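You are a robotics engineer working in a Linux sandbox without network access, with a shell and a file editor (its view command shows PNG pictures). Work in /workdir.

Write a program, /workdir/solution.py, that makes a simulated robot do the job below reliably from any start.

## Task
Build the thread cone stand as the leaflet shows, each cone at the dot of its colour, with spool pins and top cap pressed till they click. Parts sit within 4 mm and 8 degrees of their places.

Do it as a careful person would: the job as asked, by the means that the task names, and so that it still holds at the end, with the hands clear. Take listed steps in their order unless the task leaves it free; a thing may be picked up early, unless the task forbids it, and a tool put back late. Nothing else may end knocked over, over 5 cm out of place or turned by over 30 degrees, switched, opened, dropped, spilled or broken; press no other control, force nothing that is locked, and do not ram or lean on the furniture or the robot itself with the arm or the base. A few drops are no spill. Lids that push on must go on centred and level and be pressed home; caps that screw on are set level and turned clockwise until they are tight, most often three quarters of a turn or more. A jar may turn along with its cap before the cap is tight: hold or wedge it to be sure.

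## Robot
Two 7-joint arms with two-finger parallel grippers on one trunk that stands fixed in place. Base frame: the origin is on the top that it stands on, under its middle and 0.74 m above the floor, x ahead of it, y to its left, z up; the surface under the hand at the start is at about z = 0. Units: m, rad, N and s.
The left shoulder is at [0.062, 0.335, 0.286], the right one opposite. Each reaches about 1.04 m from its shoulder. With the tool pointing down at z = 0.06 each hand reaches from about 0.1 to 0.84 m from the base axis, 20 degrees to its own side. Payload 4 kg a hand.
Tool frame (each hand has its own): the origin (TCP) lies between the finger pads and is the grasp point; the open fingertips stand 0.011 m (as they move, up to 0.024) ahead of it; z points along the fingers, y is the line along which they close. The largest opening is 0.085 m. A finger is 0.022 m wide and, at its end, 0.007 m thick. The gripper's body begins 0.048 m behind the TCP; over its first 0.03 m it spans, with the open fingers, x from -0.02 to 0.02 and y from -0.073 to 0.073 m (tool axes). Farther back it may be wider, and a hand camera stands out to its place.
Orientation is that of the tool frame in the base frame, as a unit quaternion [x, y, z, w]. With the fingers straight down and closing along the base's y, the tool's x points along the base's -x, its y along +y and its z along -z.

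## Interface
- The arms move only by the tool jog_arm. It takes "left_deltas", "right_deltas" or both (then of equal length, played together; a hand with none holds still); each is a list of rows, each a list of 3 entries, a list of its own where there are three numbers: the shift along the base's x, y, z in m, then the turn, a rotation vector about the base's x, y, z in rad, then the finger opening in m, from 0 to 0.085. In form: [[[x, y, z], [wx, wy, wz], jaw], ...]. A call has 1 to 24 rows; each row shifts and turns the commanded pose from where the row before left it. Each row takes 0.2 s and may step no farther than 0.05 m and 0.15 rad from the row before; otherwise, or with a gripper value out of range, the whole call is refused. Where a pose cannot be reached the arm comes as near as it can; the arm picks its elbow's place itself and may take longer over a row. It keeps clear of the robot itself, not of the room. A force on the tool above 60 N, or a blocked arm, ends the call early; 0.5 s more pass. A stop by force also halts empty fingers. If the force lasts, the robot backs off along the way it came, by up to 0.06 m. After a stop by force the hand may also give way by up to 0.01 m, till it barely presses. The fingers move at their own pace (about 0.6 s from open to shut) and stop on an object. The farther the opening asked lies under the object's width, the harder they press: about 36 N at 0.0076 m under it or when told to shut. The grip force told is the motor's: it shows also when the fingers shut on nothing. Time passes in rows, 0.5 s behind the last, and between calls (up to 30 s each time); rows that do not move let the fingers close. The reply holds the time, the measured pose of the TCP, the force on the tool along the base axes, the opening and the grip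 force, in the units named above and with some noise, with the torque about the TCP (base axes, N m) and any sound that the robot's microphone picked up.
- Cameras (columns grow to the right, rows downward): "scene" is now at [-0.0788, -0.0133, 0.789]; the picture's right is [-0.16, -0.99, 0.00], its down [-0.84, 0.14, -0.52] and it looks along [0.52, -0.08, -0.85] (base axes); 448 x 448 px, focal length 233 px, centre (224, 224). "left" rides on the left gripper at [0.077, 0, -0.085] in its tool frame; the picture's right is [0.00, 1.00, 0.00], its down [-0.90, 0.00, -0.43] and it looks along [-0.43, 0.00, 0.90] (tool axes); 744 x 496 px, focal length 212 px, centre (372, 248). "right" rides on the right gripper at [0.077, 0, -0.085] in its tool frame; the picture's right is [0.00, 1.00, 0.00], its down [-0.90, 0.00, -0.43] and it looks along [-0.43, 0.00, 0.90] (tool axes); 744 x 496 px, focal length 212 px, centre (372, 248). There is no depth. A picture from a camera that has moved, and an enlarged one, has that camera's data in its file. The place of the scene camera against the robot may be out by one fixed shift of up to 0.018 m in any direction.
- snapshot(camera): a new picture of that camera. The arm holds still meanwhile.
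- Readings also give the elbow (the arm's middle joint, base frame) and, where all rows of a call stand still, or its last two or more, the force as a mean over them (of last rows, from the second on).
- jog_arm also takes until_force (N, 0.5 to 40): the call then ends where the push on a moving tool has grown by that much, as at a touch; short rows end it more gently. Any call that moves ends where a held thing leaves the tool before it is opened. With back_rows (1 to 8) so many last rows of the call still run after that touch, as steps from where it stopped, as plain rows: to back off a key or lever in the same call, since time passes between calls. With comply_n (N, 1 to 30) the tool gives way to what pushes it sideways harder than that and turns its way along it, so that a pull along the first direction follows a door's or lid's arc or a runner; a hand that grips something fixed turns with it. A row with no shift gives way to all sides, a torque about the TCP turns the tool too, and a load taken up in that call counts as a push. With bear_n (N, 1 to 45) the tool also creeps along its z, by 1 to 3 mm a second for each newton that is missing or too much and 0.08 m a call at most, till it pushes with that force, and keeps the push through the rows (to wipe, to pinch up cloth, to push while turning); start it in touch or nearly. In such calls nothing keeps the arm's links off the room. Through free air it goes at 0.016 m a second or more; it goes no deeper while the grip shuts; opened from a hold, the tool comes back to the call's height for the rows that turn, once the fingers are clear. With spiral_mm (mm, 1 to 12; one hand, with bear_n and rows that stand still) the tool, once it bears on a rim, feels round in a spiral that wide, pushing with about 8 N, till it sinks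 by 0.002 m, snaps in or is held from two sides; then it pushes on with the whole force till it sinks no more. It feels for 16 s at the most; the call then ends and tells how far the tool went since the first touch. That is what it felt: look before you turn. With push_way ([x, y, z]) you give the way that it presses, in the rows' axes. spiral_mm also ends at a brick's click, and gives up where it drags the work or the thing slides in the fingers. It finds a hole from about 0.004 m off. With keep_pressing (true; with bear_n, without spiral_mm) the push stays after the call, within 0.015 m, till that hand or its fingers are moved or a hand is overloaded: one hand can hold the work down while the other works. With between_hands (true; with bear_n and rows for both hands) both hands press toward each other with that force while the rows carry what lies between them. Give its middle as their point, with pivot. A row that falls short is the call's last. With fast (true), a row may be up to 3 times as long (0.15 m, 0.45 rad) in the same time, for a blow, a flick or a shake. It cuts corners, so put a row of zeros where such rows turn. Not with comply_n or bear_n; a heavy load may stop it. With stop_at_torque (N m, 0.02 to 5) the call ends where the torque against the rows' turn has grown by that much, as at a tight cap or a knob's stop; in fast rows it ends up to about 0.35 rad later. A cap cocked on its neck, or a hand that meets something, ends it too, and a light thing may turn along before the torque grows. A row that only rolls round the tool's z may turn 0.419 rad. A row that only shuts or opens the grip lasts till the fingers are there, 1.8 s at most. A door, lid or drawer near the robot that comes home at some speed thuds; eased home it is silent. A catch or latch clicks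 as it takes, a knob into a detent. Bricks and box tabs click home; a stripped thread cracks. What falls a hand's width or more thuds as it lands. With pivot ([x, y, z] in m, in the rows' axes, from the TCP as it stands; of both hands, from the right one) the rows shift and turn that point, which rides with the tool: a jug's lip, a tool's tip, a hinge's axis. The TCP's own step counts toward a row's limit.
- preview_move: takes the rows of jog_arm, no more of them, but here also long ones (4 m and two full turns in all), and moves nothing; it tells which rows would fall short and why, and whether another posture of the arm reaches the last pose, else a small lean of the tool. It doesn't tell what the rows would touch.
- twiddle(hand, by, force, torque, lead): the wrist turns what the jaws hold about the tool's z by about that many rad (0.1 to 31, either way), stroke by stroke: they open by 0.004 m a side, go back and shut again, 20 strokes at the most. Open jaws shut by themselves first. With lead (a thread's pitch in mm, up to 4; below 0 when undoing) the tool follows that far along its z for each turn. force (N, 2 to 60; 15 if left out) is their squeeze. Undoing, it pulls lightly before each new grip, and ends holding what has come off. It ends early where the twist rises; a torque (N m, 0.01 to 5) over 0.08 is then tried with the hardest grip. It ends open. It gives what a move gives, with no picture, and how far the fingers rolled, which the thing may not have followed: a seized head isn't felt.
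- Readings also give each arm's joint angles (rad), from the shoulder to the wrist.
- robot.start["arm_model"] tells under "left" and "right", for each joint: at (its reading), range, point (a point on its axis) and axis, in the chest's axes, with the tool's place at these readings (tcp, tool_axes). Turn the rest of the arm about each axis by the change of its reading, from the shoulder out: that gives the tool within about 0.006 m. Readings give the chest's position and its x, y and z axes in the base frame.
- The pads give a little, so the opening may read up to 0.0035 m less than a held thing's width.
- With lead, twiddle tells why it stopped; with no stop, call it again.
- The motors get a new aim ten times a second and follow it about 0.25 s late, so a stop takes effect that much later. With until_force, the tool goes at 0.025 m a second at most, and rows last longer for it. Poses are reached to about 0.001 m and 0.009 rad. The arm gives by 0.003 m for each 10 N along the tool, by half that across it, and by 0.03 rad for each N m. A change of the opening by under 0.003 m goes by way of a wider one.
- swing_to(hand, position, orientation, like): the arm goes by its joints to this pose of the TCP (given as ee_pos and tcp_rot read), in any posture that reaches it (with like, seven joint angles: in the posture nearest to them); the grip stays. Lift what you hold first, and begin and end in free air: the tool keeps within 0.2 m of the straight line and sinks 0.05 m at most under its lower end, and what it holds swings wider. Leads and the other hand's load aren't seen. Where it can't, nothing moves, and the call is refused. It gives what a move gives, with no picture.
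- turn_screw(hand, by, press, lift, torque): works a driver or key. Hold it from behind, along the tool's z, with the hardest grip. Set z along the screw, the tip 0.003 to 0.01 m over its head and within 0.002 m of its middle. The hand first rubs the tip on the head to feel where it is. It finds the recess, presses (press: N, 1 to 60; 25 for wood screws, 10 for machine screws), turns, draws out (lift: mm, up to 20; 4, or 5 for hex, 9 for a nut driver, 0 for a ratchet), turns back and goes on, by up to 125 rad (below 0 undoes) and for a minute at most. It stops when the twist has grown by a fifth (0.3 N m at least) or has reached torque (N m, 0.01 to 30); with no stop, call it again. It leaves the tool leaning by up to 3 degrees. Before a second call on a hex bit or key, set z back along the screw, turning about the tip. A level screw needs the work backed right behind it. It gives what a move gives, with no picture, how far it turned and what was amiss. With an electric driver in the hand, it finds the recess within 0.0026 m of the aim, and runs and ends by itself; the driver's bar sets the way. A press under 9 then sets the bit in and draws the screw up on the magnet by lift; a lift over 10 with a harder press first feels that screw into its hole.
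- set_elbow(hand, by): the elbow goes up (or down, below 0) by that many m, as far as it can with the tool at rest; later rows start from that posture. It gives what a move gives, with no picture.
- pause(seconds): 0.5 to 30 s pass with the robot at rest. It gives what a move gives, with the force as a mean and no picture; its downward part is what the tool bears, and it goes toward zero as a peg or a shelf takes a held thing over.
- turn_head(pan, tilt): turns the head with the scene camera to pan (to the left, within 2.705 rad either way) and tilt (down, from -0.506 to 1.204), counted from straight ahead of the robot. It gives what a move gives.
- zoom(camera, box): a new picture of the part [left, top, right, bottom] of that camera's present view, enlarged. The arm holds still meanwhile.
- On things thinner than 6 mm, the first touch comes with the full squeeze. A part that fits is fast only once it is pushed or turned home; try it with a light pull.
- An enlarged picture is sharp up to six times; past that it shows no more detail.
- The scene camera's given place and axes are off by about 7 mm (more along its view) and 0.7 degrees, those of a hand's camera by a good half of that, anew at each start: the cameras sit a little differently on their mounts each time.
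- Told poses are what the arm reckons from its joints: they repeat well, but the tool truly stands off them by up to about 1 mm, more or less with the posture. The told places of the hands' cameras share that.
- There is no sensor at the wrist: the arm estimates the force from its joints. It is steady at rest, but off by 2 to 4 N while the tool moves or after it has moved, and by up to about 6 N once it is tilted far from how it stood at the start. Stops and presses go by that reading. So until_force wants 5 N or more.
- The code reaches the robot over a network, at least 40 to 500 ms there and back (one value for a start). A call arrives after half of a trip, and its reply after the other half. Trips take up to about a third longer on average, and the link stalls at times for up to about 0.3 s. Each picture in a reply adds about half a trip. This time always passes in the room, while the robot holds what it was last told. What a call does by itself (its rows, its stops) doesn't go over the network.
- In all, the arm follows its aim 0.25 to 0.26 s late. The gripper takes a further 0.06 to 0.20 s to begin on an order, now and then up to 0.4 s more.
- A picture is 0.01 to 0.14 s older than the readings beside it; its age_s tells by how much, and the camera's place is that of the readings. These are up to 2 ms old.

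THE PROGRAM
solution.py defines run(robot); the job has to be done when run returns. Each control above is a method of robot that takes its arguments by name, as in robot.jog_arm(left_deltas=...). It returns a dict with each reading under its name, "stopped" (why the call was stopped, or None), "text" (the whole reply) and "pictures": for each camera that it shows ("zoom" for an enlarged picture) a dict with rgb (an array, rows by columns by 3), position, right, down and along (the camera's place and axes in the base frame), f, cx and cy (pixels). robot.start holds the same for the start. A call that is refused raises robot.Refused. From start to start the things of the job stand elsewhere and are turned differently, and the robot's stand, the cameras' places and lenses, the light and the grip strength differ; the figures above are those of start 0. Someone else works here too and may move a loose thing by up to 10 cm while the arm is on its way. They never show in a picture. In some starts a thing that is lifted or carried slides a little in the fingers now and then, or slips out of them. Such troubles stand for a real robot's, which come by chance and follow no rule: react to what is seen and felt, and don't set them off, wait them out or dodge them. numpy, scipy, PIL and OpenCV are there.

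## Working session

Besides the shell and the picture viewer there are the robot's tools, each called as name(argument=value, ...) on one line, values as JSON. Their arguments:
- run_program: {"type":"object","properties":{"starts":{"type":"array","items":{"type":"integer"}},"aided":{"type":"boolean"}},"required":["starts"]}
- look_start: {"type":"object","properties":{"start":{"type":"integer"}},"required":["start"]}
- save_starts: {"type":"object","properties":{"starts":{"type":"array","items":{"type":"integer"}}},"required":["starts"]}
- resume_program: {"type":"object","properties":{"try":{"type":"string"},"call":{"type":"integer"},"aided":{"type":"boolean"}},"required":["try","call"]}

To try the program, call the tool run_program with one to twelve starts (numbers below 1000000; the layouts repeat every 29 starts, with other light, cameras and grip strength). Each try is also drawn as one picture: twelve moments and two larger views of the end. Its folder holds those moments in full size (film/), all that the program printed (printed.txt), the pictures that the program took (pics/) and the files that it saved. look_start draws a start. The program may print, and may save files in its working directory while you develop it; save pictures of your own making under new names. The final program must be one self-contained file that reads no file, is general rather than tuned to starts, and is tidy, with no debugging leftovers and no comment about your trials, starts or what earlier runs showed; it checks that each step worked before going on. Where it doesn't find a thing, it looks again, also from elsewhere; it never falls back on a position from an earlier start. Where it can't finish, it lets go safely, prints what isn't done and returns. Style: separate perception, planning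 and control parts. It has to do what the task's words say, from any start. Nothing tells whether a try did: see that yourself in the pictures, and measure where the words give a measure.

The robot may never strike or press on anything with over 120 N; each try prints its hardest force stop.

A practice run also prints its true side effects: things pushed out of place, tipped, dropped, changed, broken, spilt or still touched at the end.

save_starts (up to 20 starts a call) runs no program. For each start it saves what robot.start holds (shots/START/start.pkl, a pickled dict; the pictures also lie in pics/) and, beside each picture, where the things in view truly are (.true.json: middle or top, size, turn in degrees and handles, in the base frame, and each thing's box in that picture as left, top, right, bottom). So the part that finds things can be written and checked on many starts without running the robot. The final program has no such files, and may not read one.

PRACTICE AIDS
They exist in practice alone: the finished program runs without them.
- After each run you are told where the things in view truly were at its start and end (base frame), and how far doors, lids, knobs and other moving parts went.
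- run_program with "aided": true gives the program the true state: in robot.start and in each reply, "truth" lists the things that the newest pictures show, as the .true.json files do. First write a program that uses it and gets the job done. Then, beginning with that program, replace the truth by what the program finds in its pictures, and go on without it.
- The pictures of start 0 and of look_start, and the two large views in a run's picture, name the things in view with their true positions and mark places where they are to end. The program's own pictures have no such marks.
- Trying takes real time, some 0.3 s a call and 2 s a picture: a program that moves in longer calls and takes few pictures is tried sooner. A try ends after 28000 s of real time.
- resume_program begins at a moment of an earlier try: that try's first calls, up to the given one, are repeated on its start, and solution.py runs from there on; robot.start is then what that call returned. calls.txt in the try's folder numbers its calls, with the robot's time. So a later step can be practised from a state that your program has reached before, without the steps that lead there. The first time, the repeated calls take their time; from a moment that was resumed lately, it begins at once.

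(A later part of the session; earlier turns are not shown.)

run_program(starts=[1,4,5,6,7,8,9,10])

```text
start 1: the program ran to its end; ended at 911 s after 519 calls; force stops 0; side effects: none; picture: runs/020_start1/film.png
truly, at the start (base frame, m): cone holder middle [0.231, 0.337, 0.023], turned -74.0 degrees; yellow thread cone middle [0.471, -0.147, 0.062], turned 96.0 degrees; cone holder middle [0.492, 0.416, 0.023], turned -61.0 degrees; red thread cone middle [0.405, -0.289, 0.059], turned 25.0 degrees; cone holder middle [0.133, 0.135, 0.017], turned 98.0 degrees; green thread cone middle [0.344, 0.406, 0.062], turned 63.0 degrees; cone holder middle [0.155, -0.208, 0.021], turned -93.0 degrees; blue thread cone middle [0.5, 0.281, 0.062], turned 171.0 degrees; lower mast middle [0.451, 0.105, 0.059], turned -90.0 degrees; mast joiner middle [0.438, 0.312, 0.03], turned -96.0 degrees; upper mast middle [0.451, 0.055, 0.058], turned -90.0 degrees; thread guide bar middle [0.216, 0.08, 0.011], turned -88.0 degrees; spool pin middle [0.451, 0.205, 0.051], turned -90.0 degrees; spool pin middle [0.451, 0.155, 0.051], turned -90.0 degrees; spool pin middle [0.451, 0.005, 0.051], turned -90.0 degrees; spool pin middle [0.451, -0.045, 0.051], turned -90.0 degrees
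truly, at the end (base frame, m): yellow thread cone middle [0.332, 0.196, 0.08], turned 127.0 degrees; red thread cone middle [0.332, 0.129, 0.08], turned 71.0 degrees; green thread cone middle [0.332, 0.033, 0.08], turned -11.0 degrees; blue thread cone middle [0.332, -0.039, 0.08], turned 127.0 degrees; lower mast middle [0.331, 0.08, 0.077], turned -180.0 degrees; mast joiner middle [0.331, 0.08, 0.131], turned -180.0 degrees; upper mast middle [0.331, 0.08, 0.184], turned -90.0 degrees; thread guide bar middle [0.331, 0.08, 0.223], turned -90.0 degrees; top cap middle [0.331, 0.08, 0.238], turned -179.0 degrees
Trouble: the seat of the cone holder was not made out.
Trouble: the seat of the cone holder was not made out.
The stand is built.

start 4: the program ran to its end; ended at 789 s after 472 calls; force stops 0; side effects: none; picture: runs/020_start4/film.png
truly, at the start (base frame, m): cone holder middle [0.291, 0.296, 0.023], turned 28.0 degrees; yellow thread cone middle [0.505, -0.151, 0.062], turned 105.0 degrees; cone holder middle [0.263, 0.371, 0.023], turned -113.0 degrees; red thread cone middle [0.419, -0.246, 0.062], turned -16.0 degrees; cone holder middle [0.511, 0.026, 0.023], turned -105.0 degrees; green thread cone middle [0.403, 0.442, 0.059], turned -25.0 degrees; cone holder middle [0.151, -0.036, 0.02], turned -177.0 degrees; blue thread cone middle [0.438, 0.267, 0.062], turned 163.0 degrees; lower mast middle [0.451, 0.105, 0.059], turned -90.0 degrees; mast joiner middle [0.41, 0.053, 0.03], turned 47.0 degrees; upper mast middle [0.451, 0.055, 0.058], turned -90.0 degrees; thread guide bar middle [0.239, 0.001, 0.011], turned 97.0 degrees; spool pin middle [0.451, 0.205, 0.051], turned -90.0 degrees; spool pin middle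 [0.451, 0.155, 0.051], turned -90.0 degrees; spool pin middle [0.451, 0.005, 0.051], turned -90.0 degrees; spool pin middle [0.451, -0.045, 0.051], turned -90.0 degrees
truly, at the end (base frame, m): yellow thread cone middle [0.332, 0.198, 0.08], turned 30.0 degrees; cone holder middle [0.331, -0.038, 0.041], turned 127.0 degrees; red thread cone middle [0.331, 0.128, 0.08], turned -31.0 degrees; green thread cone middle [0.332, 0.034, 0.08], turned -115.0 degrees; cone holder middle [0.331, 0.033, 0.041], turned -101.0 degrees; blue thread cone middle [0.331, -0.038, 0.08], turned 133.0 degrees; lower mast middle [0.331, 0.08, 0.077], turned -90.0 degrees; mast joiner middle [0.331, 0.08, 0.131], turned 0.0 degrees; upper mast middle [0.33, 0.08, 0.184], turned -91.0 degrees; thread guide bar middle [0.33, 0.08, 0.223], turned 90.0 degrees; spool pin middle [0.331, 0.032, 0.049], turned -76.0 degrees; spool pin middle [0.331, -0.038, 0.049], turned -91.0 degrees; top cap middle [0.33, 0.08, 0.238], turned -84.0 degrees
The stand is built.

start 5: the program ran to its end; ended at 797 s after 466 calls; force stops 0; side effects: none; picture: runs/020_start5/film.png
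truly, at the start (base frame, m): cone holder middle [0.282, 0.243, 0.023], turned 171.0 degrees; yellow thread cone middle [0.473, -0.221, 0.062], turned -63.0 degrees; cone holder middle [0.186, 0.257, 0.023], turned -69.0 degrees; red thread cone middle [0.344, -0.379, 0.059], turned -81.0 degrees; cone holder middle [0.498, -0.308, 0.023], turned 8.0 degrees; green thread cone middle [0.383, 0.312, 0.062], turned -84.0 degrees; cone holder middle [0.223, -0.288, 0.023], turned 2.0 degrees; blue thread cone middle [0.466, 0.185, 0.062], turned -90.0 degrees; lower mast middle [0.451, 0.005, 0.059], turned -90.0 degrees; mast joiner middle [0.204, 0.082, 0.03], turned 142.0 degrees; upper mast middle [0.451, -0.045, 0.058], turned -90.0 degrees; thread guide bar middle [0.159, -0.069, 0.011], turned 125.0 degrees; spool pin middle [0.451, 0.105, 0.051], turned -90.0 degrees; spool pin middle [0.451, 0.055, 0.051], turned -90.0 degrees; spool pin middle [0.451, -0.095, 0.051], turned -90.0 degrees; spool pin middle [0.451, -0.145, 0.051], turned -90.0 degrees
truly, at the end (base frame, m): yellow thread cone middle [0.331, 0.099, 0.08], turned -15.0 degrees; red thread cone middle [0.332, 0.027, 0.08], turned 140.0 degrees; green thread cone middle [0.332, -0.069, 0.08], turned -144.0 degrees; blue thread cone middle [0.331, -0.137, 0.08], turned -135.0 degrees; lower mast middle [0.331, -0.02, 0.077], turned -90.0 degrees; mast joiner middle [0.331, -0.02, 0.131], turned -180.0 degrees; upper mast middle [0.331, -0.02, 0.184], turned -90.0 degrees; thread guide bar middle [0.332, -0.02, 0.223], turned 90.0 degrees; top cap middle [0.331, -0.02, 0.238], turned 172.0 degrees
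Trouble: the red cone slipped out of the fingers.
The stand is built.

start 6: the program ran to its end; ended at 983 s after 523 calls; force stops 0; side effects: none; picture: runs/020_start6/film.png
truly, at the start (base frame, m): cone holder middle [0.314, 0.248, 0.023], turned 156.0 degrees; yellow thread cone middle [0.427, -0.163, 0.062], turned 47.0 degrees; cone holder middle [0.089, 0.096, 0.017], turned 142.0 degrees; red thread cone middle [0.339, -0.288, 0.062], turned 36.0 degrees; cone holder middle [0.128, 0.012, 0.017], turned 50.0 degrees; green thread cone middle [0.318, 0.433, 0.056], turned 95.0 degrees; cone holder middle [0.195, -0.301, 0.023], turned -121.0 degrees; blue thread cone middle [0.501, 0.244, 0.062], turned -59.0 degrees; lower mast middle [0.451, 0.055, 0.059], turned -90.0 degrees; mast joiner middle [0.146, 0.189, 0.024], turned 140.0 degrees; upper mast middle [0.451, 0.005, 0.058], turned -90.0 degrees; thread guide bar middle [0.126, -0.126, 0.01], turned -175.0 degrees; spool pin middle [0.451, 0.155, 0.051], turned -90.0 degrees; spool pin middle [0.451, 0.105, 0.051], turned -90.0 degrees; spool pin middle [0.451, -0.045, 0.051], turned -90.0 degrees; spool pin middle [0.451, -0.095, 0.051], turned -90.0 degrees
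truly, at the end (base frame, m): yellow thread cone middle [0.331, 0.149, 0.08], turned 77.0 degrees; red thread cone middle [0.332, 0.079, 0.08], turned 81.0 degrees; green thread cone middle [0.331, -0.019, 0.08], turned -10.0 degrees; blue thread cone middle [0.332, -0.087, 0.08], turned -119.0 degrees; lower mast middle [0.331, 0.03, 0.077], turned -89.0 degrees; mast joiner middle [0.331, 0.03, 0.131], turned 91.0 degrees; upper mast middle [0.331, 0.03, 0.184], turned -88.0 degrees; thread guide bar middle [0.331, 0.03, 0.223], turned -88.0 degrees; top cap middle [0.331, 0.03, 0.238], turned -17.0 degrees
Trouble: the left arm did not get through: it fell short.
The stand is built.

start 7: the program ran to its end; ended at 2237 s after 1139 calls; force stops 0; side effects: none; picture: runs/020_start7/film.png
truly, at the start (base frame, m): cone holder middle [0.328, 0.359, 0.023], turned -83.0 degrees; yellow thread cone middle [0.431, -0.291, 0.062], turned 151.0 degrees; cone holder middle [0.258, 0.376, 0.022], turned 6.0 degrees; red thread cone middle [0.341, -0.369, 0.056], turned 84.0 degrees; cone holder middle [0.171, -0.009, 0.023], turned 141.0 degrees; green thread cone middle [0.411, 0.325, 0.062], turned -90.0 degrees; cone holder middle [0.112, -0.172, 0.017], turned 11.0 degrees; blue thread cone middle [0.484, 0.237, 0.062], turned -176.0 degrees; lower mast middle [0.451, 0.055, 0.059], turned -90.0 degrees; mast joiner middle [0.115, 0.231, 0.024], turned 149.0 degrees; upper mast middle [0.451, 0.005, 0.058], turned -90.0 degrees; thread guide bar middle [0.24, 0.03, 0.011], turned -92.0 degrees; spool pin middle [0.451, 0.155, 0.051], turned -90.0 degrees; spool pin middle [0.451, 0.105, 0.051], turned -90.0 degrees; spool pin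 middle [0.451, -0.045, 0.051], turned -90.0 degrees; spool pin middle [0.451, -0.095, 0.051], turned -90.0 degrees
truly, at the end (base frame, m): yellow thread cone middle [0.333, 0.148, 0.08], turned -130.0 degrees; red thread cone middle [0.331, 0.078, 0.08], turned 158.0 degrees; green thread cone middle [0.333, -0.019, 0.08], turned -165.0 degrees; blue thread cone middle [0.331, -0.087, 0.08], turned 124.0 degrees; lower mast middle [0.331, 0.03, 0.077], turned -91.0 degrees; mast joiner middle [0.331, 0.03, 0.131], turned 89.0 degrees; upper mast middle [0.331, 0.031, 0.184], turned -92.0 degrees; thread guide bar middle [0.332, 0.031, 0.223], turned -92.0 degrees; top cap middle [0.331, 0.031, 0.238], turned -28.0 degrees
Trouble: the cone holder slipped out of the fingers.
Trouble: the guide bar was not picked up.
Trouble: the guide bar was not picked up.
The stand is built.

start 8: the program ran to its end; ended at 835 s after 464 calls; force stops 0; side effects: cones cap is still touched; picture: runs/020_start8/film.png
truly, at the start (base frame, m): cone holder middle [0.244, 0.164, 0.023], turned 30.0 degrees; yellow thread cone middle [0.463, -0.309, 0.062], turned -117.0 degrees; cone holder middle [0.318, 0.251, 0.017], turned -85.0 degrees; red thread cone middle [0.358, -0.567, 0.056], turned 27.0 degrees; green thread cone middle [0.412, 0.191, 0.062], turned 22.0 degrees; cone holder middle [0.111, -0.17, 0.017], turned -26.0 degrees; blue thread cone middle [0.466, 0.085, 0.062], turned -90.0 degrees; lower mast middle [0.451, -0.095, 0.059], turned -90.0 degrees; mast joiner middle [0.206, 0.1, 0.03], turned -148.0 degrees; upper mast middle [0.451, -0.145, 0.058], turned -90.0 degrees; thread guide bar middle [0.216, -0.12, 0.011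], turned -88.0 degrees; spool pin middle [0.451, 0.005, 0.051], turned -90.0 degrees; spool pin middle [0.451, -0.045, 0.051], turned -90.0 degrees; spool pin middle [0.451, -0.195, 0.051], turned -90.0 degrees; spool pin middle [0.451, -0.245, 0.051], turned -90.0 degrees; cone stand leaflet middle [0.654, -0.12, 0.133], turned -90.0 degrees
truly, at the end (base frame, m): yellow thread cone middle [0.331, -0.001, 0.08], turned -72.0 degrees; red thread cone middle [0.332, -0.072, 0.08], turned 117.0 degrees; green thread cone middle [0.332, -0.167, 0.08], turned -8.0 degrees; blue thread cone middle [0.331, -0.238, 0.08], turned -135.0 degrees; lower mast middle [0.331, -0.12, 0.077], turned -90.0 degrees; mast joiner middle [0.331, -0.12, 0.131], turned 180.0 degrees; upper mast middle [0.332, -0.12, 0.184], turned -90.0 degrees; thread guide bar middle [0.332, -0.12, 0.223], turned -90.0 degrees; top cap middle [0.13, -0.335, 0.04], turned 177.0 degrees; cone stand base middle [0.327, -0.12, 0.028], turned -90.0 degrees; pink project board middle [0.356, -0.12, 0.013], turned -90.0 degrees
Trouble: the right arm finds no way.
Trouble: the right arm finds no way.
Trouble: the right arm finds no way.
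Trouble: the right arm finds no way.
Trouble: the right arm finds no way.
Trouble: the right arm finds no way.
Stopped: the right arm finds no way.
Not in place: top cap.

start 9: the program ran to its end; ended at 698 s after 434 calls; force stops 0; side effects: cones cap is still touched; picture: runs/020_start9/film.png
truly, at the start (base frame, m): cone holder middle [0.244, 0.067, 0.023], turned 0.0 degrees; yellow thread cone middle [0.455, -0.247, 0.062], turned -111.0 degrees; cone holder middle [0.333, 0.302, 0.023], turned -179.0 degrees; red thread cone middle [0.28, -0.399, 0.056], turned -52.0 degrees; cone holder middle [0.194, -0.261, 0.023], turned 73.0 degrees; green thread cone middle [0.411, 0.275, 0.062], turned -90.0 degrees; cone holder middle [0.506, -0.094, 0.023], turned 69.0 degrees; blue thread cone middle [0.466, 0.185, 0.062], turned -90.0 degrees; lower mast middle [0.451, 0.005, 0.059], turned -90.0 degrees; mast joiner middle [0.205, 0.27, 0.03], turned -145.0 degrees; upper mast middle [0.451, -0.045, 0.058], turned -90.0 degrees; thread guide bar middle [0.144, 0.063, 0.009], turned 76.0 degrees; spool pin middle [0.451, 0.105, 0.051], turned -90.0 degrees; spool pin middle [0.451, 0.055, 0.051], turned -90.0 degrees; spool pin middle [0.451, -0.095, 0.051], turned -90.0 degrees; spool pin middle [0.451, -0.145, 0.051], turned -90.0 degrees
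truly, at the end (base frame, m): yellow thread cone middle [0.332, 0.099, 0.08], turned -81.0 degrees; red thread cone middle [0.332, 0.029, 0.08], turned 23.0 degrees; cone holder middle [0.331, -0.067, 0.041], turned 103.0 degrees; green thread cone middle [0.332, -0.067, 0.08], turned -180.0 degrees; cone holder middle [0.331, 0.029, 0.041], turned 129.0 degrees; blue thread cone middle [0.332, -0.137, 0.08], turned -60.0 degrees; lower mast middle [0.331, -0.02, 0.077], turned 0.0 degrees; mast joiner middle [0.331, -0.02, 0.131], turned -90.0 degrees; upper mast middle [0.331, -0.02, 0.184], turned -90.0 degrees; thread guide bar middle [0.332, -0.02, 0.223], turned 90.0 degrees; spool pin middle [0.331, 0.029, 0.049], turned -60.0 degrees; spool pin middle [0.331, -0.067, 0.049], turned -45.0 degrees; spool pin middle [0.331, -0.138, 0.049], turned -75.0 degrees; top cap middle [0.645, -0.727, 0.745], turned 73.0 degrees
Trouble: the right arm finds no way.
Trouble: the right arm finds no way.
Trouble: the right arm finds no way.
Trouble: the right arm finds no way.
Trouble: the right arm finds no way.
Trouble: the right arm finds no way.
Stopped: the right arm finds no way.
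Not in place: top cap.

start 10: the program ran to its end; ended at 816 s after 488 calls; force stops 0; side effects: none; picture: runs/020_start10/film.png
truly, at the start (base frame, m): cone holder middle [0.318, 0.331, 0.021], turned -171.0 degrees; yellow thread cone middle [0.471, -0.234, 0.062], turned -123.0 degrees; cone holder middle [0.177, 0.01, 0.023], turned -44.0 degrees; red thread cone middle [0.368, -0.316, 0.062], turned -55.0 degrees; cone holder middle [0.255, -0.425, 0.017], turned 139.0 degrees; green thread cone middle [0.342, 0.25, 0.062], turned -82.0 degrees; cone holder middle [0.257, -0.226, 0.023], turned -151.0 degrees; blue thread cone middle [0.453, 0.212, 0.062], turned 14.0 degrees; lower mast middle [0.451, 0.005, 0.059], turned -90.0 degrees; mast joiner middle [0.398, 0.397, 0.024], turned -117.0 degrees; upper mast middle [0.451, -0.045, 0.058], turned -90.0 degrees; thread guide bar middle [0.183, -0.234, 0.011], turned -88.0 degrees; spool pin middle [0.451, 0.105, 0.051], turned -90.0 degrees; spool pin middle [0.451, 0.055, 0.051], turned -90.0 degrees; spool pin middle [0.451, -0.095, 0.051], turned -90.0 degrees; spool pin middle [0.451, -0.145, 0.051], turned -90.0 degrees
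truly, at the end (base frame, m): yellow thread cone middle [0.332, 0.099, 0.08], turned -78.0 degrees; red thread cone middle [0.332, 0.028, 0.08], turned 4.0 degrees; green thread cone middle [0.331, -0.067, 0.08], turned -112.0 degrees; blue thread cone middle [0.329, -0.136, 0.08], turned 44.0 degrees; lower mast middle [0.33, -0.02, 0.077], turned 0.0 degrees; mast joiner middle [0.33, -0.02, 0.131], turned 180.0 degrees; upper mast middle [0.331, -0.02, 0.184], turned -90.0 degrees; thread guide bar middle [0.331, -0.02, 0.223], turned -90.0 degrees; top cap middle [0.331, -0.02, 0.239], turned 147.0 degrees
The stand is built.
```

```bash
cd /workdir && cp -r src src_020; for s in 8 9; do awk '/== STEP top cap/{f=1} f' runs/020_start$s/log.txt | sed 's/  */ /g' | cut -c1-230 | head -26; echo; done
```

```text
[751s c418] == STEP top cap 0
[751s c418] choose top cap(0.129,-0.336,0.010 T0 r0.83) right cost 4.8 pitch 45 tooltilt 45 open 0.042 hold [-16.2 0. 26.2] cpu 0.7
[751s c418] look right [ 0.129 -0.336 0.013]
[751s c418] park left
[770s c427] inspected v107 top cap(0.128,-0.335,0.010 T0 r0.86) cpu 0.2
[770s c427] choose top cap(0.128,-0.335,0.010 T0 r0.86) insp right cost 4.4 pitch 45 tooltilt 45 open 0.042 hold [-16.2 0. 26.2] cpu 0.6
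[774s c431] fit refit top cap v109 d [-1.4 -0.1 0.3] rot [ 0. -0. 0.] sup 0.43 shown 1.00
[783s c435] take True width 0.0221 q [ 0. 0.8 0. 2.3 -0. 0.8 0. ]
[785s c436] set_elbow right [0.3499, -0.3331, 0.5909] [ 0. 0.8 0. 2.3 -0. 0.8 0. ]
[786s c437] PRINT Trouble: the right arm finds no way.
[786s c437] == STEP top cap 0
[788s c438] set_elbow right [0.3499, -0.3331, 0.5909] [ 0. 0.8 0. 2.3 -0. 0.8 0. ]
[790s c439] set_down right
[791s c440] set_elbow right [0.3499, -0.3331, 0.5909] [ 0. 0.8 0. 2.3 -0. 0.8 0. ]
[791s c440] set_down right
[793s c441] set_elbow right [0.3499, -0.3331, 0.5909] [ 0. 0.8 0. 2.3 -0. 0.8 0. ]
[793s c441] PRINT Trouble: the right arm finds no way.
[793s c441] == STEP top cap 0
[796s c442] set_elbow right [0.3499, -0.3331, 0.5909] [ 0. 0.8 0. 2.3 -0. 0.8 0. ]
[798s c443] set_down right
[799s c444] set_elbow right [0.3499, -0.3331, 0.5909] [ 0. 0.8 0. 2.3 -0. 0.8 0. ]
[799s c444] set_down right
[801s c445] set_elbow right [0.3499, -0.3331, 0.5909] [ 0. 0.8 0. 2.3 -0. 0.8 0. ]
[801s c445] PRINT Trouble: the right arm finds no way.
[801s c445] == STEP top cap 0
[803s c446] set_elbow right [0.3499, -0.3331, 0.5909] [ 0. 0.8 0. 2.3 -0. 0.8 0. ]

[657s c411] == STEP top cap 0
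[657s c411] choose top cap(0.098,-0.231,0.011 T90 r0.75) right cost 6.3 pitch 55 tooltilt 38 open 0.042 hold [-22.3 0. 18.3] STAGE cpu 2.6
[657s c411] look right [ 0.097 -0.228 0.011]
[665s c415] inspected v108 top cap(0.097,-0.232,0.010 T0 r0.75) cpu 0.2
[665s c415] choose top cap(0.097,-0.232,0.010 T0 r0.75) insp right cost 2.7 pitch 35 tooltilt 35 open 0.042 hold [-4.8 0. 27.4] cpu 0.7
[672s c419] fit refit top cap v110 d [-0.5 -0.3 -0.4] rot [ 0. -0.1 0. ] sup 0.60 shown 1.00
[679s c423] take True width 0.022 q [ 0.9 0.7 -0.5 2.4 0.4 0.8 -0.4]
[680s c424] PRINT Trouble: the right arm finds no way.
[680s c424] == STEP top cap 0
[681s c425] set_down right
[681s c425] set_down right
[681s c425] PRINT Trouble: the right arm finds no way.
[681s c425] == STEP top cap 0
[682s c426] set_down right
[682s c426] set_down right
[682s c426] PRINT Trouble: the right arm finds no way.
[682s c426] == STEP top cap 0
[684s c427] set_down right
[684s c427] set_down right
[684s c427] PRINT Trouble: the right arm finds no way.
[684s c427] == STEP top cap 0
[685s c428] set_down right
[685s c428] set_down right
[685s c428] PRINT Trouble: the right arm finds no way.
[685s c428] == STEP top cap 0
[686s c429] set_down right
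```

```bash
cd /workdir; ls; wc -l src/*.py; cat src/i_plan.py
```

```text
dev
m1.png
m2.png
m_scene.png
pics
runs
shots
solution.py
src
src_017
src_018
src_019
src_020
src_old
start0
    20 src/a_head.py
   253 src/b_geometry.py
   146 src/c_shapes.py
   180 src/d_fit.py
   121 src/e_colour.py
   148 src/f_parts.py
   300 src/g_bench.py
   107 src/h_chain.py
   277 src/i_plan.py
   145 src/m_control.py
   505 src/p_job.py
  2202 total
OPEN = 0.085
HOVER = 0.06
GRASP_PLAY, TIGHT_PLAY, RELEASE_PLAY = 0.02, 0.009, 0.012
ELBOW_ROOM = 0.085
STAND_ROOM = 0.15
SEATED = 0.005
GENTLE_STEP = 0.001

# A way to hold a part: the tool's pose in the part's frame, the part's width there, and the
# opening with which the fingers come down.
Hold = namedtuple("Hold", "cost pitch pose width opening")

# A way to move a part: the arm takes it at the tool pose grasp.
Transfer = namedtuple("Transfer", "cost arm grasp hold")


@dataclass
class Load:
    """A part in the fingers: its pose in the tool's frame when they took it and now, and the width that they read."""
    kind: Kind
    taken: Pose
    held: Pose
    width: float
    setbacks: int = 0

    @property
    def points(self):
        return self.held.to_world(self.kind.shape.surface)


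def millimetres(length):
    return round(min(length, OPEN) * 1000)


@functools.lru_cache(maxsize=None)
def holds(kind, anyhow):
    """The ways to hold a part, cheapest first; with anyhow also those that only do to put it aside."""
    tip = fingertip_reach(kind.width)
    zone = np.outer(np.arange(*kind.zone, 0.0005), Z)
    enough = min(0.017, 0.8 * np.ptp(kind.zone))
    found = []
    for pitch in np.radians([0] + [side * a for a in (12, 24, 35, 45, 55, 70, 90, 115, 135) for side in (1, -1)]):
        turn = rot(-Y * pitch) @ DOWN
        for depth, aside in itertools.product((0.012, 0.007, 0.0033, 0.001, -0.002, -0.0045, -0.0065),
                                              (0, -0.006, 0.006) if abs(pitch) > 0.3 else (0,)):
            pose = Pose(kind.grip * Z + turn @ [aside, 0, depth - tip], turn)
            x, _, z = pose.to_local(zone).T
            covered = 0.0005 * ((np.abs(x) < 0.0105) & (z < tip - 0.0005) & (z > tip - 0.036)).sum()
            if covered >= 0.004:
                cost = 3 * min(pitch ** 2, 1.5 * abs(pitch)) + 3 * (1 - min(covered / enough, 1)) ** 2
                cost += 40 * abs(aside) + 10 * (0.012 - depth) + 0.1 * (pitch < 0)
                found.append(Hold(cost, pitch, pose, kind.width, kind.width + GRASP_PLAY))
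    found += [Hold(hold.cost + 2 + 15 * abs(x), hold.pitch, hold.pose.shifted(x * X), width, width + GRASP_PLAY)
              for hold in found if abs(hold.pitch) < 0.5 for x, width in kind.spare_grips if anyhow]
    found += [hold._replace(cost=hold.cost + 1.2, opening=hold.width + TIGHT_PLAY) for hold in found]
    return sorted(found, key=lambda hold: hold.cost)


def hovering(tools):
    """The poses from which the tool comes down: above it, in the plane between the fingers."""
    closing = tools.R[..., 1]
    return tools.shifted(HOVER * unit(Z - closing * closing[..., 2:]))


def around_mouth(tool):
    """Level offsets at which to try a mouth: first across the closing line, which the camera measures worst."""
    across = unit(np.cross(tool.R[:, 1], Z))
    pattern = [(0, 0), (2, 0), (-2, 0), (4, 0), (-4, 0), (1, 1.7), (-1, -1.7), (-1, 1.7), (1, -1.7)]
    return 0.0009 * np.array(pattern) @ [across, np.cross(Z, across)]


def parked(arm):
    """Tool poses high above the work and out of the other arm's way, the farthest aside first."""
    bearings = np.sign(arm.chain.shoulder[1] * arm.chain.axes[0, 2]) * np.array([0.6, 0.1, -0.2])
    return arm.chain.forward(np.array([[bearing, 0.3, 0, 0.75, 0, 0.85, 0] for bearing in bearings]))[0]


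def raised(arm):
    """The tool's first pose, above all that may stand on the table and with the last joint well in range."""
    last_axis = arm.chain.forward(arm.joints[None])[2][0, 6]
    return Pose([min(arm.aim.p[0], 0.45), arm.aim.p[1], 0.43], rot(-last_axis * np.sign(arm.joints[6])) @ arm.aim.R)


class Planner:
    """Chooses poses and paths in the room as the bench has it, leaving out the thing to be taken."""

    def __init__(self, bench, without=None):
        self.bench = bench
        self.bodies = bench.bodies(without)
        self.trunk = [(POST, Pose()), (COLUMNS, Pose())]
        self.wall = [(WALL, bench.board)]

    def near(self):
        return [(Relief(self.bodies + self.trunk + self.wall, margin), margin, price)
                for margin, price in ((0.0025, np.inf), (0.007, 2.0), (0.016, 0.7))]

    def sky(self):
        return Relief(self.bodies, 0.022, TALLEST)

    def wide(self):
        return Relief(self.bodies + self.trunk[:1], 0.065)

    def own(self):
        return Relief(self.trunk, 0.004)

    def crowding(self, tools, points):
        """What tool poses cost for bringing the points (tool frame) near other things."""
        world = tools.to_world(points)
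        world[..., 2] -= 0.004 * (points[:, 2] < -0.025)
        return sum(np.where(relief.lack(world) > margin - 0.0012, price, 0) for relief, margin, price in self.near)

    def reached(self, arm, tools):
        """The arm's postures at the tool poses, and which of them it can take with its links clear."""
        q, reached, joints = arm.chain.solve(tools)
        shares = np.linspace(0, 1, 6)[:, None]
        links = [joints[:, None, a] + shares * (joints[:, None, b] - joints[:, None, a]) for a, b in ((1, 3), (3, 5))]
        reached &= self.bench.wall_gap(joints[:, 3:]).min(axis=1) > ELBOW_ROOM
        reached &= (np.abs(q[:, 6]) < 2.2) | (not arm.hemmed_in)
        return q, reached & (self.wide.lack(np.concatenate(links, axis=1)) < 0)

    def effort(self, arm, tools, points=None):
        """What tool poses cost the arm; with points (tool frame) it must also be able to lift these clear."""
        lifted = tools if points is None else tools.shifted(np.outer(self.sky.lack(tools.to_world(points)) + 0.01, Z))
        q, reached = self.reached(arm, stack([tools, lifted]))
        cost = np.where(reached, strain(q), np.inf).reshape(2, -1).max(axis=0)
        to_other_arm = np.linalg.norm((tools.p - arm.chain.shoulder * [1, -1, 1])[:, :2], axis=1)
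        return cost + 0.06 * np.abs(q[:len(cost), 6] - arm.joints[6]) + 30 * (0.2 - to_other_arm).clip(0)

    def transfers(self, thing, goals, arms, limit, anyhow=False):
        """The ways to take the thing to one of the goal poses that cost less than limit, cheapest first."""
        sources = thing.pose @ thing.kind.symmetries
        found, efforts = [], {}
        for hold in holds(thing.kind, anyhow):
            if hold.cost > limit:
                break
            grasps, places = sources @ hold.pose, goals @ hold.pose
            alike = hold.pitch, hold.pose.p[0].round(1)
            if alike not in efforts:
                bulk = np.r_[hand_points(millimetres(hold.opening)), hold.pose.to_local(thing.kind.shape.corners)]
                efforts[alike] = [(arm, self.effort(arm, grasps, bulk) + arm.reluctance + thing.setbacks[arm, hold.pitch],
                                   self.effort(arm, places, bulk)) for arm in arms]
            able = [entry for entry in efforts[alike] if hold.cost + entry[1].min() + entry[2].min() < limit]
            if not able:
                continue
            taking, leaving = (hand_points(millimetres(hold.width), millimetres(opening))
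                               for opening in (hold.opening, hold.width + RELEASE_PLAY))
            take = hold.cost + self.crowding(grasps, taking) + 0.5 * (np.pi - grasps.tilt) + 6 * grasps.R[:, 2, 1] ** 2
            leave = self.crowding(places, leaving) if take.min() < limit else np.inf
            for arm, there, back in able:
                cost = take + there + (leave + back).min()
                found += [Transfer(cost[i], arm, grasps[i], hold) for i in np.flatnonzero(cost < limit)]
            if found:
                limit = min(limit, min(way.cost for way in found) + 2.5)
        return varied(sorted(found, key=lambda way: way.cost))

    def placings(self, arm, load, goals):
        """Those of the goal poses at which the arm can leave its load, best first."""
        tools = goals @ load.held.inverse()
        hand = hand_points(millimetres(load.width), millimetres(load.width + RELEASE_PLAY))
        cost = self.effort(arm, tools, np.r_[hand, load.points]) + self.crowding(tools, hand)
        return [goals[i] for i in cheapest(cost, 4)]

    def peeks(self, arm, load, goal, step):
        """Tool poses near the goal from which the camera sees both the load and where it goes in."""
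        offsets = np.concatenate([circle(r, step.entry + up, 8) for r, up in ((0.016, 0.022), (0.034, 0.026), (0.06, 0.03))])
        parts = goal.shifted(offsets)
        tools = parts @ load.held.inverse()
        target = self.bench.target(step)
        mouth = np.concatenate([circle(r, step.entry + 0.001, 8) + goal.p for r in (0.005, 0.012)])
        others = [t.body for t in self.bench.seated.values() if t.pose is not target[1]]
        cost = self.effort(arm, tools) + 25 * np.linalg.norm(offsets[:, :2], axis=1)
        cost += self.crowding(tools, np.r_[hand_points(millimetres(load.width)), load.points])
        for i in np.flatnonzero(np.isfinite(cost)):
            screens = others + [(load.kind.shape, parts[i]), (finger_shape(millimetres(load.width)), tools[i])]
            cost[i] += 5 * (1 - in_sight(mouth, (tools[i] @ CAMERA).p, screens).mean())
        return [tools[i] for i in cheapest(cost, 5)]

    def viewpoints(self, arm, points, distance, near, unlike=()):
        """Tool poses from which the camera sees the points, best first: close to the pose near, and
        turned and moved away from those in unlike."""
        middle = points.mean(axis=0)
        outward = unit(np.cross(middle - arm.chain.shoulder, Z))
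        turns = (rot(np.outer((0, 0.4, 0.8, -0.4), outward))[:, None] @ rot(np.outer(compass(12), Z)) @ DOWN).reshape(-1, 3, 3)
        ways = unit(np.concatenate([[Z], circle(0.35, 1, 6), circle(0.8, 1, 8)]))
        eyes = middle + np.concatenate([ways * distance * more for more in (1, 1.25)])
        hidden = np.array([1 - in_sight(points, eye, self.bodies + self.trunk).mean() for eye in eyes])
        cost = 6 * hidden + 2 * (1 - unit(eyes - middle)[:, 2]) + 6 * np.linalg.norm(eyes - middle, axis=1)
        tools = Pose(eyes[:, None] - turns @ CAMERA.p, turns).flat()
        local = (tools @ CAMERA).inverse().to_world(points)
        across, down = (local[..., :2] / np.maximum(local[..., 2:], 1e-3)).transpose(2, 0, 1)
        cost = np.repeat(cost, len(turns)) + 6 * ((np.abs(across) > 1.2) | (down < -0.95) | (down > 0.08)).mean(axis=1)
        cost += 0.3 * angle_of(tools.R @ near.R.T) + np.linalg.norm(tools.p - near.p, axis=1)
        for other in unlike:
            cost += 2 * (1.7 - angle_of(tools.R @ other.R.T)).clip(0)
            cost += 12 * (0.14 - np.linalg.norm(tools.p - other.p, axis=1)).clip(0)
        best = cheapest(cost, 500)
        tools, hand = tools[best], hand_points(millimetres(arm.width))
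        cost = cost[best] + self.effort(arm, tools) + 2 * self.crowding(tools, hand)
        cost[self.sky.lack(tools.to_world(hand)) > 0] = np.inf
        return [tools[i] for i in cheapest(cost, 6)]

    def free_spots(self, kind, arms):
        """A few level, free places for a part that the arms reach with ease, as its standing poses."""
        bench, ground = self.bench, self.bench.ground
        grid = np.stack(np.meshgrid(np.arange(0.15, 0.7, 0.02), np.arange(-0.45, 0.45, 0.02), 0), -1).reshape(-1, 3)
        grid[:, 2] = ground.under(grid)
        spots = upright(grid[:, None], bench.plate.yaw + np.array([0, np.pi / 2])).flat()
        outline_points = kind.shape.surface[::3, None] * [1, 1, 0] + circle(0.012, 0, 4)
        pads = spots.to_world(np.r_[outline_points.reshape(-1, 3), circle(0.03, 0, 24)])
        spans = np.array([np.linalg.norm((spots.p - arm.chain.shoulder)[:, :2], axis=1) for arm in arms])
        aside = bench.stand_gap(spots.p)
        cost = 20 * (np.abs(spans - 0.47) - 0.1).clip(0).sum(axis=0) + aside + 60 * (STAND_ROOM - aside).clip(0)
        relief, margin, _ = self.near[-1]
        for points, price in ((pads, np.inf), (spots.to_world(circle(0.055, 0)), 2.0), (spots.to_world(circle(0.08, 0)), 0.7)):
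            cost += np.where(relief.lack(points + 0.008 * Z) > margin, price, 0)
        cost[(np.ptp(ground.under(pads), axis=1) > 0.001) | (spots.p[:, 2] > MAT_TOP + 0.001)] = np.inf
        chosen = []
        for i in cheapest(cost, 400):
            if len(chosen) < 3 and all(np.linalg.norm(spots.p[i] - other.p) > 0.12 for other in chosen):
                chosen.append(spots[i])
        return chosen

    def routes(self, arm, goal, load=None):
        """Paths from the arm's pose to the goal that are in reach and clear, the simplest first."""
        start = arm.aim
        points = hand_points(millimetres(arm.width), millimetres(arm.opening if load is None else load.width))
        points = points if load is None else np.r_[points, load.points]
        short = straight(start, goal, 0.005)
        if len(short.p) < 13 and (self.crowding(short, points) < 2).all() and self._feasible(arm, short):
            yield straight(start, goal)
        inner = [self._drawn_in(arm, pose) for pose in (start, goal)]
        for a, b in ((start, goal), inner, (inner[0], Pose(inner[0].p, goal.R)), (Pose(inner[1].p, start.R), inner[1])):
            for windings in (0, 1, -1):
                path = stack([start, straight(start, a, 0.03), straight(a, b, 0.03, windings), straight(b, goal, 0.03)])
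                heights = path.p[:, 2] + maximum_filter1d(self.sky.lack(path.to_world(points)).clip(0), 3)
                heights = np.minimum(np.maximum.accumulate(heights), np.maximum.accumulate(heights[::-1])[::-1])
                path = stack([path.at_height(heights), goal])
                world = path.to_world(points)
                clear = (self.own.lack(world) < 0.003).all() and self.bench.wall_gap(world).min() > 0.03
                if clear and self._feasible(arm, path):
                    yield path

    def _feasible(self, arm, path):
        """Whether the arm can follow the path; it may begin at a pose that would not be chosen."""
        q, reached = self.reached(arm, path)
        roll = np.unwrap(np.r_[arm.joints[6], q[:, 6]])
        in_range = abs(roll[-1]) < np.pi and np.abs(roll).max() < max(3.0, abs(roll[1]) + 0.2)
        return in_range and reached[min(reached.argmax(), len(q) // 3):].all()

    @staticmethod
    def _drawn_in(arm, tool):
        """The pose shifted so that the wrist is at an easy distance, toward the arm's own side of the post."""
        wrist = arm.chain.wrist_offset(tool) * [1, 1, 0]
        side = np.sign(arm.chain.shoulder[1])
        bearing = side * np.clip(side * np.arctan2(wrist[1], wrist[0]), -0.8, -0.45 if arm.hemmed_in else np.pi)
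        span = np.clip(np.linalg.norm(wrist), 0.38, 0.5)
        return tool.shifted(span * np.array([np.cos(bearing), np.sin(bearing), 0]) - wrist)


def cheapest(cost, count):
    order = np.argsort(cost)[:count]
    return order[np.isfinite(cost[order])]


def varied(transfers, count=10):
    """The first transfers that differ clearly from each other."""
    kept = []
    for way in transfers:
        if len(kept) < count and all(way.arm is not old.arm or angle_of(way.grasp.R @ old.grasp.R.T) > 0.35 for old in kept):
            kept.append(way)
    return kept
```

```bash
cd /workdir; cat src/h_chain.py src/m_control.py
```

```text
# ======================================================================================
# Planning
# ======================================================================================

DOWN = np.diag([-1.0, 1.0, -1.0])
CAMERA = Pose([0.077, 0, -0.0843], rot(-0.4452 * Y) @ rot(np.pi / 2 * Z))


class Chain:
    """An arm's kinematics, for many postures at once."""

    def __init__(self, model, chest):
        self.rest = np.array(model["at"])
        self.limits = np.array(model["range"])
        self.points = chest.to_world(model["point"])
        self.axes = unit(np.array(model["axis"]) @ chest.R.T)
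        self.tool = chest @ Pose(model["tcp"], Rotation.from_matrix(np.array(model["tool_axes"]).T).as_matrix())
        self.shoulder = self.points[1]
        self.wrist_length = np.linalg.norm(self.points[5] - self.tool.p)

    def forward(self, q):
        """For rows of joint angles: the tool's poses, and the joints' points and axes."""
        R, p = np.tile(np.eye(3), (len(q), 1, 1)), np.zeros((len(q), 3))
        points, axes = [], []
        for point, axis, angle in zip(self.points, self.axes, (q - self.rest).T):
            points.append(p + R @ point)
            axes.append(R @ axis)
            R = R @ rot(np.outer(angle, axis))
            p = points[-1] - R @ point
        return Pose(p, R) @ self.tool, np.stack(points, 1), np.stack(axes, 1)

    def links(self, joints):
        """The column, upper arm and forearm at a posture, in the base frame."""
        shoulder, elbow, wrist = self.forward(joints[None])[1][0, [1, 3, 5]]
        return Shape([rod(shoulder * [1, 1, 0], shoulder, 0.052), rod(shoulder, elbow, 0.075), rod(elbow, wrist, 0.06)])

    def track(self, joints, tools):
        """The postures that the arm takes along a path: it moves its joints as little as it can."""
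        q, postures = joints[None].copy(), []
        for i in range(len(tools.p)):
            for _ in range(2):
                error, gain, _ = self._linearised(q, tools[i:i + 1])
                q = q + (np.linalg.pinv(gain[0].T, 1e-3) @ error[0]).clip(-0.4, 0.4)
            postures.append(q[0])
        return np.array(postures)

    def _linearised(self, q, tools):
        """The tool's errors at the postures, what each joint does to them, and the joints' points."""
        now, points, axes = self.forward(q)
        error = np.c_[tools.p - now.p, 0.3 * rotvec_of(tools.R @ now.R.swapaxes(1, 2))]
        return error, np.concatenate([np.cross(axes, now.p[:, None] - points), 0.3 * axes], axis=2), points

    def wrist_offset(self, tools):
        return tools.p - self.wrist_length * tools.axis - self.shoulder

    def solve(self, tools):
        """Elbow-up joint angles for the tool's poses, whether they are reached, and the joints' points.

        The last joint comes back within half a turn of 0 and is not held against its limit.
        """
        wrist = self.wrist_offset(tools)
        span = np.linalg.norm(wrist, axis=1)
        upper, fore = np.linalg.norm(self.points[[3, 5]] - self.points[[1, 3]], axis=1)
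        bend = np.arccos(np.clip((span ** 2 - upper ** 2 - fore ** 2) / (2 * upper * fore), -1, 0.98))
        q = np.zeros((len(span), 7))
        q[:, 0] = np.arctan2(wrist[:, 1], wrist[:, 0]) * self.axes[0, 2]
        q[:, 1] = np.arccos(wrist[:, 2] / span) - np.arctan2(fore * np.sin(bend), upper + fore * np.cos(bend))
        q[:, 3] = bend
        _, _, axes = self.forward(q)
        forearm = axes[:, 4] * np.sign(self.axes[4] @ (self.points[5] - self.points[3]))
        q[:, 5] = np.arccos(np.clip((forearm * tools.axis).sum(axis=1), -1, 1))
        q[:, 4] = signed_angle(axes[:, 5], np.cross(forearm, tools.axis), axes[:, 4])
        now, _, axes = self.forward(q)
        q[:, 6] = signed_angle(now.R[:, :, 0], tools.R[:, :, 0], axes[:, 6])
        free = [0, 1, 3, 4, 5, 6]
        for _ in range(4):
            error, gain, points = self._linearised(q, tools)
            gain = gain[:, free]
            step = np.linalg.solve(gain @ gain.swapaxes(1, 2) + 1e-5 * np.eye(6), gain @ error[..., None])
            q[:, free] += step[..., 0].clip(-0.3, 0.3)
        q[:, 6] = wrap(q[:, 6])
        inside = (q[:, :6] > self.limits[:6, 0] + 0.04) & (q[:, :6] < self.limits[:6, 1] - 0.04)
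        reached = (np.abs(error).max(axis=1) < 0.002) & inside.all(axis=1)
        return q, reached & (q[:, 3] > 0.3) & (q[:, 5] > 0.15) & (np.abs(q[:, 4]) < 2.0), points


def signed_angle(a, b, about):
    """Row by row, the angle from a to b about the given axes."""
    return np.arctan2((np.cross(a, b) * about).sum(axis=1), (a * b).sum(axis=1))


def strain(q):
    """What postures cost for being near an upright, stretched or folded arm, a straight wrist or a limit."""
    excess = np.c_[(0.25 - q[:, 1]).clip(0, 0.25), 0.75 - q[:, 3], 3 * (q[:, 3] - 2.35), 0.6 * (np.abs(q[:, 4]) - 1.0),
                   1.5 * (0.55 - q[:, 5]), 2 * (q[:, 5] - 1.8), np.abs(q[:, 6]) - 2.3].clip(0)
    return np.where(np.abs(q[:, 6]) < 2.85, 8 * (excess ** 2).sum(axis=1), np.inf)


def straight(a, b, step=0.04, windings=0):
    """The poses after a up to b, a row apart: the tool's z swings the short way, and it rolls about that."""
    swing = rot_between(a.axis, b.axis)
    roll = Pose(R=(swing @ a.R).T @ b.R).yaw + 2 * np.pi * windings
    count = int(np.ceil(max(np.linalg.norm(b.p - a.p) / step, np.hypot(roll, angle_of(swing)) / 0.14, 0.01)))
    t = np.arange(1, count + 1)[:, None] / count
    return Pose(a.p + t * (b.p - a.p), rot(t * rotvec_of(swing)) @ a.R @ rot(t * roll * Z))


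# ======================================================================================
# Control
# ======================================================================================

class Trouble(Exception):
    """A step did not go as planned; the text says how."""


class Arm:
    """One arm; aim is the commanded pose of its tool, and load what it holds."""

    def __init__(self, robot, side):
        self.robot, self.side = robot, side
        start = robot.start
        self.chain = Chain(start["arm_model"][side], Pose(start["chest position"], np.array(start["chest axes"]).T))
        self.clicked, self.resting, self.load = False, False, None
        self.wall_gap = lambda points: np.full(points.shape[:-1], np.inf)
        self._read(start)
        self.aim, self.opening = self.pose, OPEN

    @property
    def hemmed_in(self):
        """Whether the elbow could swing into the wall."""
        return bool(self.wall_gap(self.chain.shoulder) < 0.45)

    @property
    def reversed(self):
        """Whether the upper arm has rolled over, which leaves the shoulder little of its range."""
        return abs(self.joints[2]) > 1.7

    @property
    def reluctance(self):
        """What it costs to call on this arm rather than the other."""
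        return 0.4 * self.resting + 2 * self.hemmed_in

    def _read(self, reply):
        side = self.side
        self.pose = Pose(reply[side + "_ee_pos"], Rotation.from_quat(reply[side + "_tcp_rot"]).as_matrix())
        self.width = reply[side + "_gripper_width"]
        self.joints = np.array(reply[side + "_joint angles"])
        sounds = " ".join(line for line in reply["text"].splitlines() if line.startswith("heard"))
        self.clicked = self.clicked or "snap" in sounds or "click" in sounds
        return reply["stopped"]

    def _rows(self, poses):
        before = stack([self.aim, poses[:-1]])
        turns = rotvec_of(poses.R @ before.R.swapaxes(1, 2))
        return {self.side + "_deltas": [[shift.tolist(), turn.tolist(), self.opening]
                                        for shift, turn in zip(poses.p - before.p, turns)]}

    def jog(self, poses, **how):
        """Runs through the poses, one to a row; returns why the arm stopped early, or None."""
        self.resting = False
        for part in np.array_split(np.arange(len(poses.p)), -(-len(poses.p) // 24)):
            stopped = self._read(self.robot.jog_arm(**self._rows(poses[part]), **how))
            self.aim = poses[part[-1]]
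            if stopped:
                self.aim = Pose(self.pose.p, self.aim.R if how else self.pose.R)
            if self.load and self.width < 0.4 * self.load.width:
                raise Trouble(f"the {self.load.kind.name} slipped out of the fingers")
            if stopped:
                return stopped
        return None

    def can_follow(self, path):
        picked = np.unique(np.linspace(0, len(path.p) - 1, 24).round().astype(int))
        try:
            return "every row is in reach" in self.robot.preview_move(**self._rows(path[picked]))["text"]
        except self.robot.Refused:
            return False

    def rows_along(self, path):
        stops = stack([self.aim, path])
        legs = [straight(stops[i], stops[i + 1], 0.045) for i in range(len(path.p)) if gap(stops[i], stops[i + 1]) > 1e-6]
        return stack(legs + [path[-1]])

    def steady_rows(self, rows):
        """How many of the rows can be run before the elbow strays from its highest place."""
        q = self.chain.track(self.joints, rows)
        elbows = self.chain.forward(q)[1][:, 3]
        off = np.linalg.norm(elbows - self.chain.solve(rows)[2][:, 3], axis=1)
        cramped = (self.wall_gap(elbows) < ELBOW_ROOM + 0.025) | self.hemmed_in & (np.abs(q[:, 6]) > 2.3)
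        strays = (off > 0.15) | (off > 0.015) & cramped | (off > 0.04) & (np.abs(q[:, 2]) > 1.0)
        return strays.argmax() if strays.any() else len(q)

    def follow(self, path):
        """A long move through free air, with halts to raise the elbow where it would stray."""
        rows = self.rows_along(path)
        for _ in range(8):
            count = self.steady_rows(rows)
            if count >= len(rows.p) - 1:
                break
            if count:
                self.run(rows[:count])
                rows = rows[count:]
            self.raise_elbow()
            if self.steady_rows(rows[:1]) == 0:
                self.run(rows[:1])
                rows = rows[1:]
        self.run(rows)

    def run(self, rows):
        """Runs the rows and makes sure that the tool arrives."""
        stopped = self.jog(rows)
        if not stopped and 0.0015 < gap(self.pose, self.aim) < 0.03:
            self.aim = self.pose
            stopped = self.jog(stack([straight(self.aim, rows[-1]), rows[-1]]))
        if stopped or gap(self.pose, rows[-1]) > 0.004:
            self.aim = self.pose
            raise Trouble(f"the {self.side} arm did not get through: {stopped or 'it fell short'}")
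        self.aim = self.aim.shifted(0.4 * (self.pose.p - self.aim.p))

    def go(self, pose, step=0.03):
        self.run(self.rows_along(straight(self.aim, pose, step)))

    def feel(self, pose, force, step=0.004):
        """Goes toward the pose until the push has grown by force; returns whether it touched."""
        return self.jog(straight(self.aim, pose, step), until_force=force) is not None

    def grip(self, opening):
        self.opening = float(np.clip(opening, 0, OPEN))
        self.jog(stack([self.aim] * 2))

    def release(self):
        load, self.load = self.load, None
        self.grip(load.width + RELEASE_PLAY)

    def raise_elbow(self):
        self._read(self.robot.set_elbow(hand=self.side, by=0.15))
        self.aim = self.pose

    def unwind(self):
        """Swings the joints back to the usual posture; the tool stays where it is."""
        with contextlib.suppress(self.robot.Refused):
            self._read(self.robot.swing_to(hand=self.side, position=self.pose.p.tolist(),
                                           orientation=Rotation.from_matrix(self.pose.R).as_quat().tolist(),
                                           like=self.chain.solve(self.pose.flat())[0][0].tolist()))
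        self.aim = self.pose


def gap(a, b):
    """How far two poses differ, as a length."""
    return max(np.linalg.norm(a.p - b.p), 0.15 * np.linalg.norm(rotvec_of(a.R @ b.R.T)))
```

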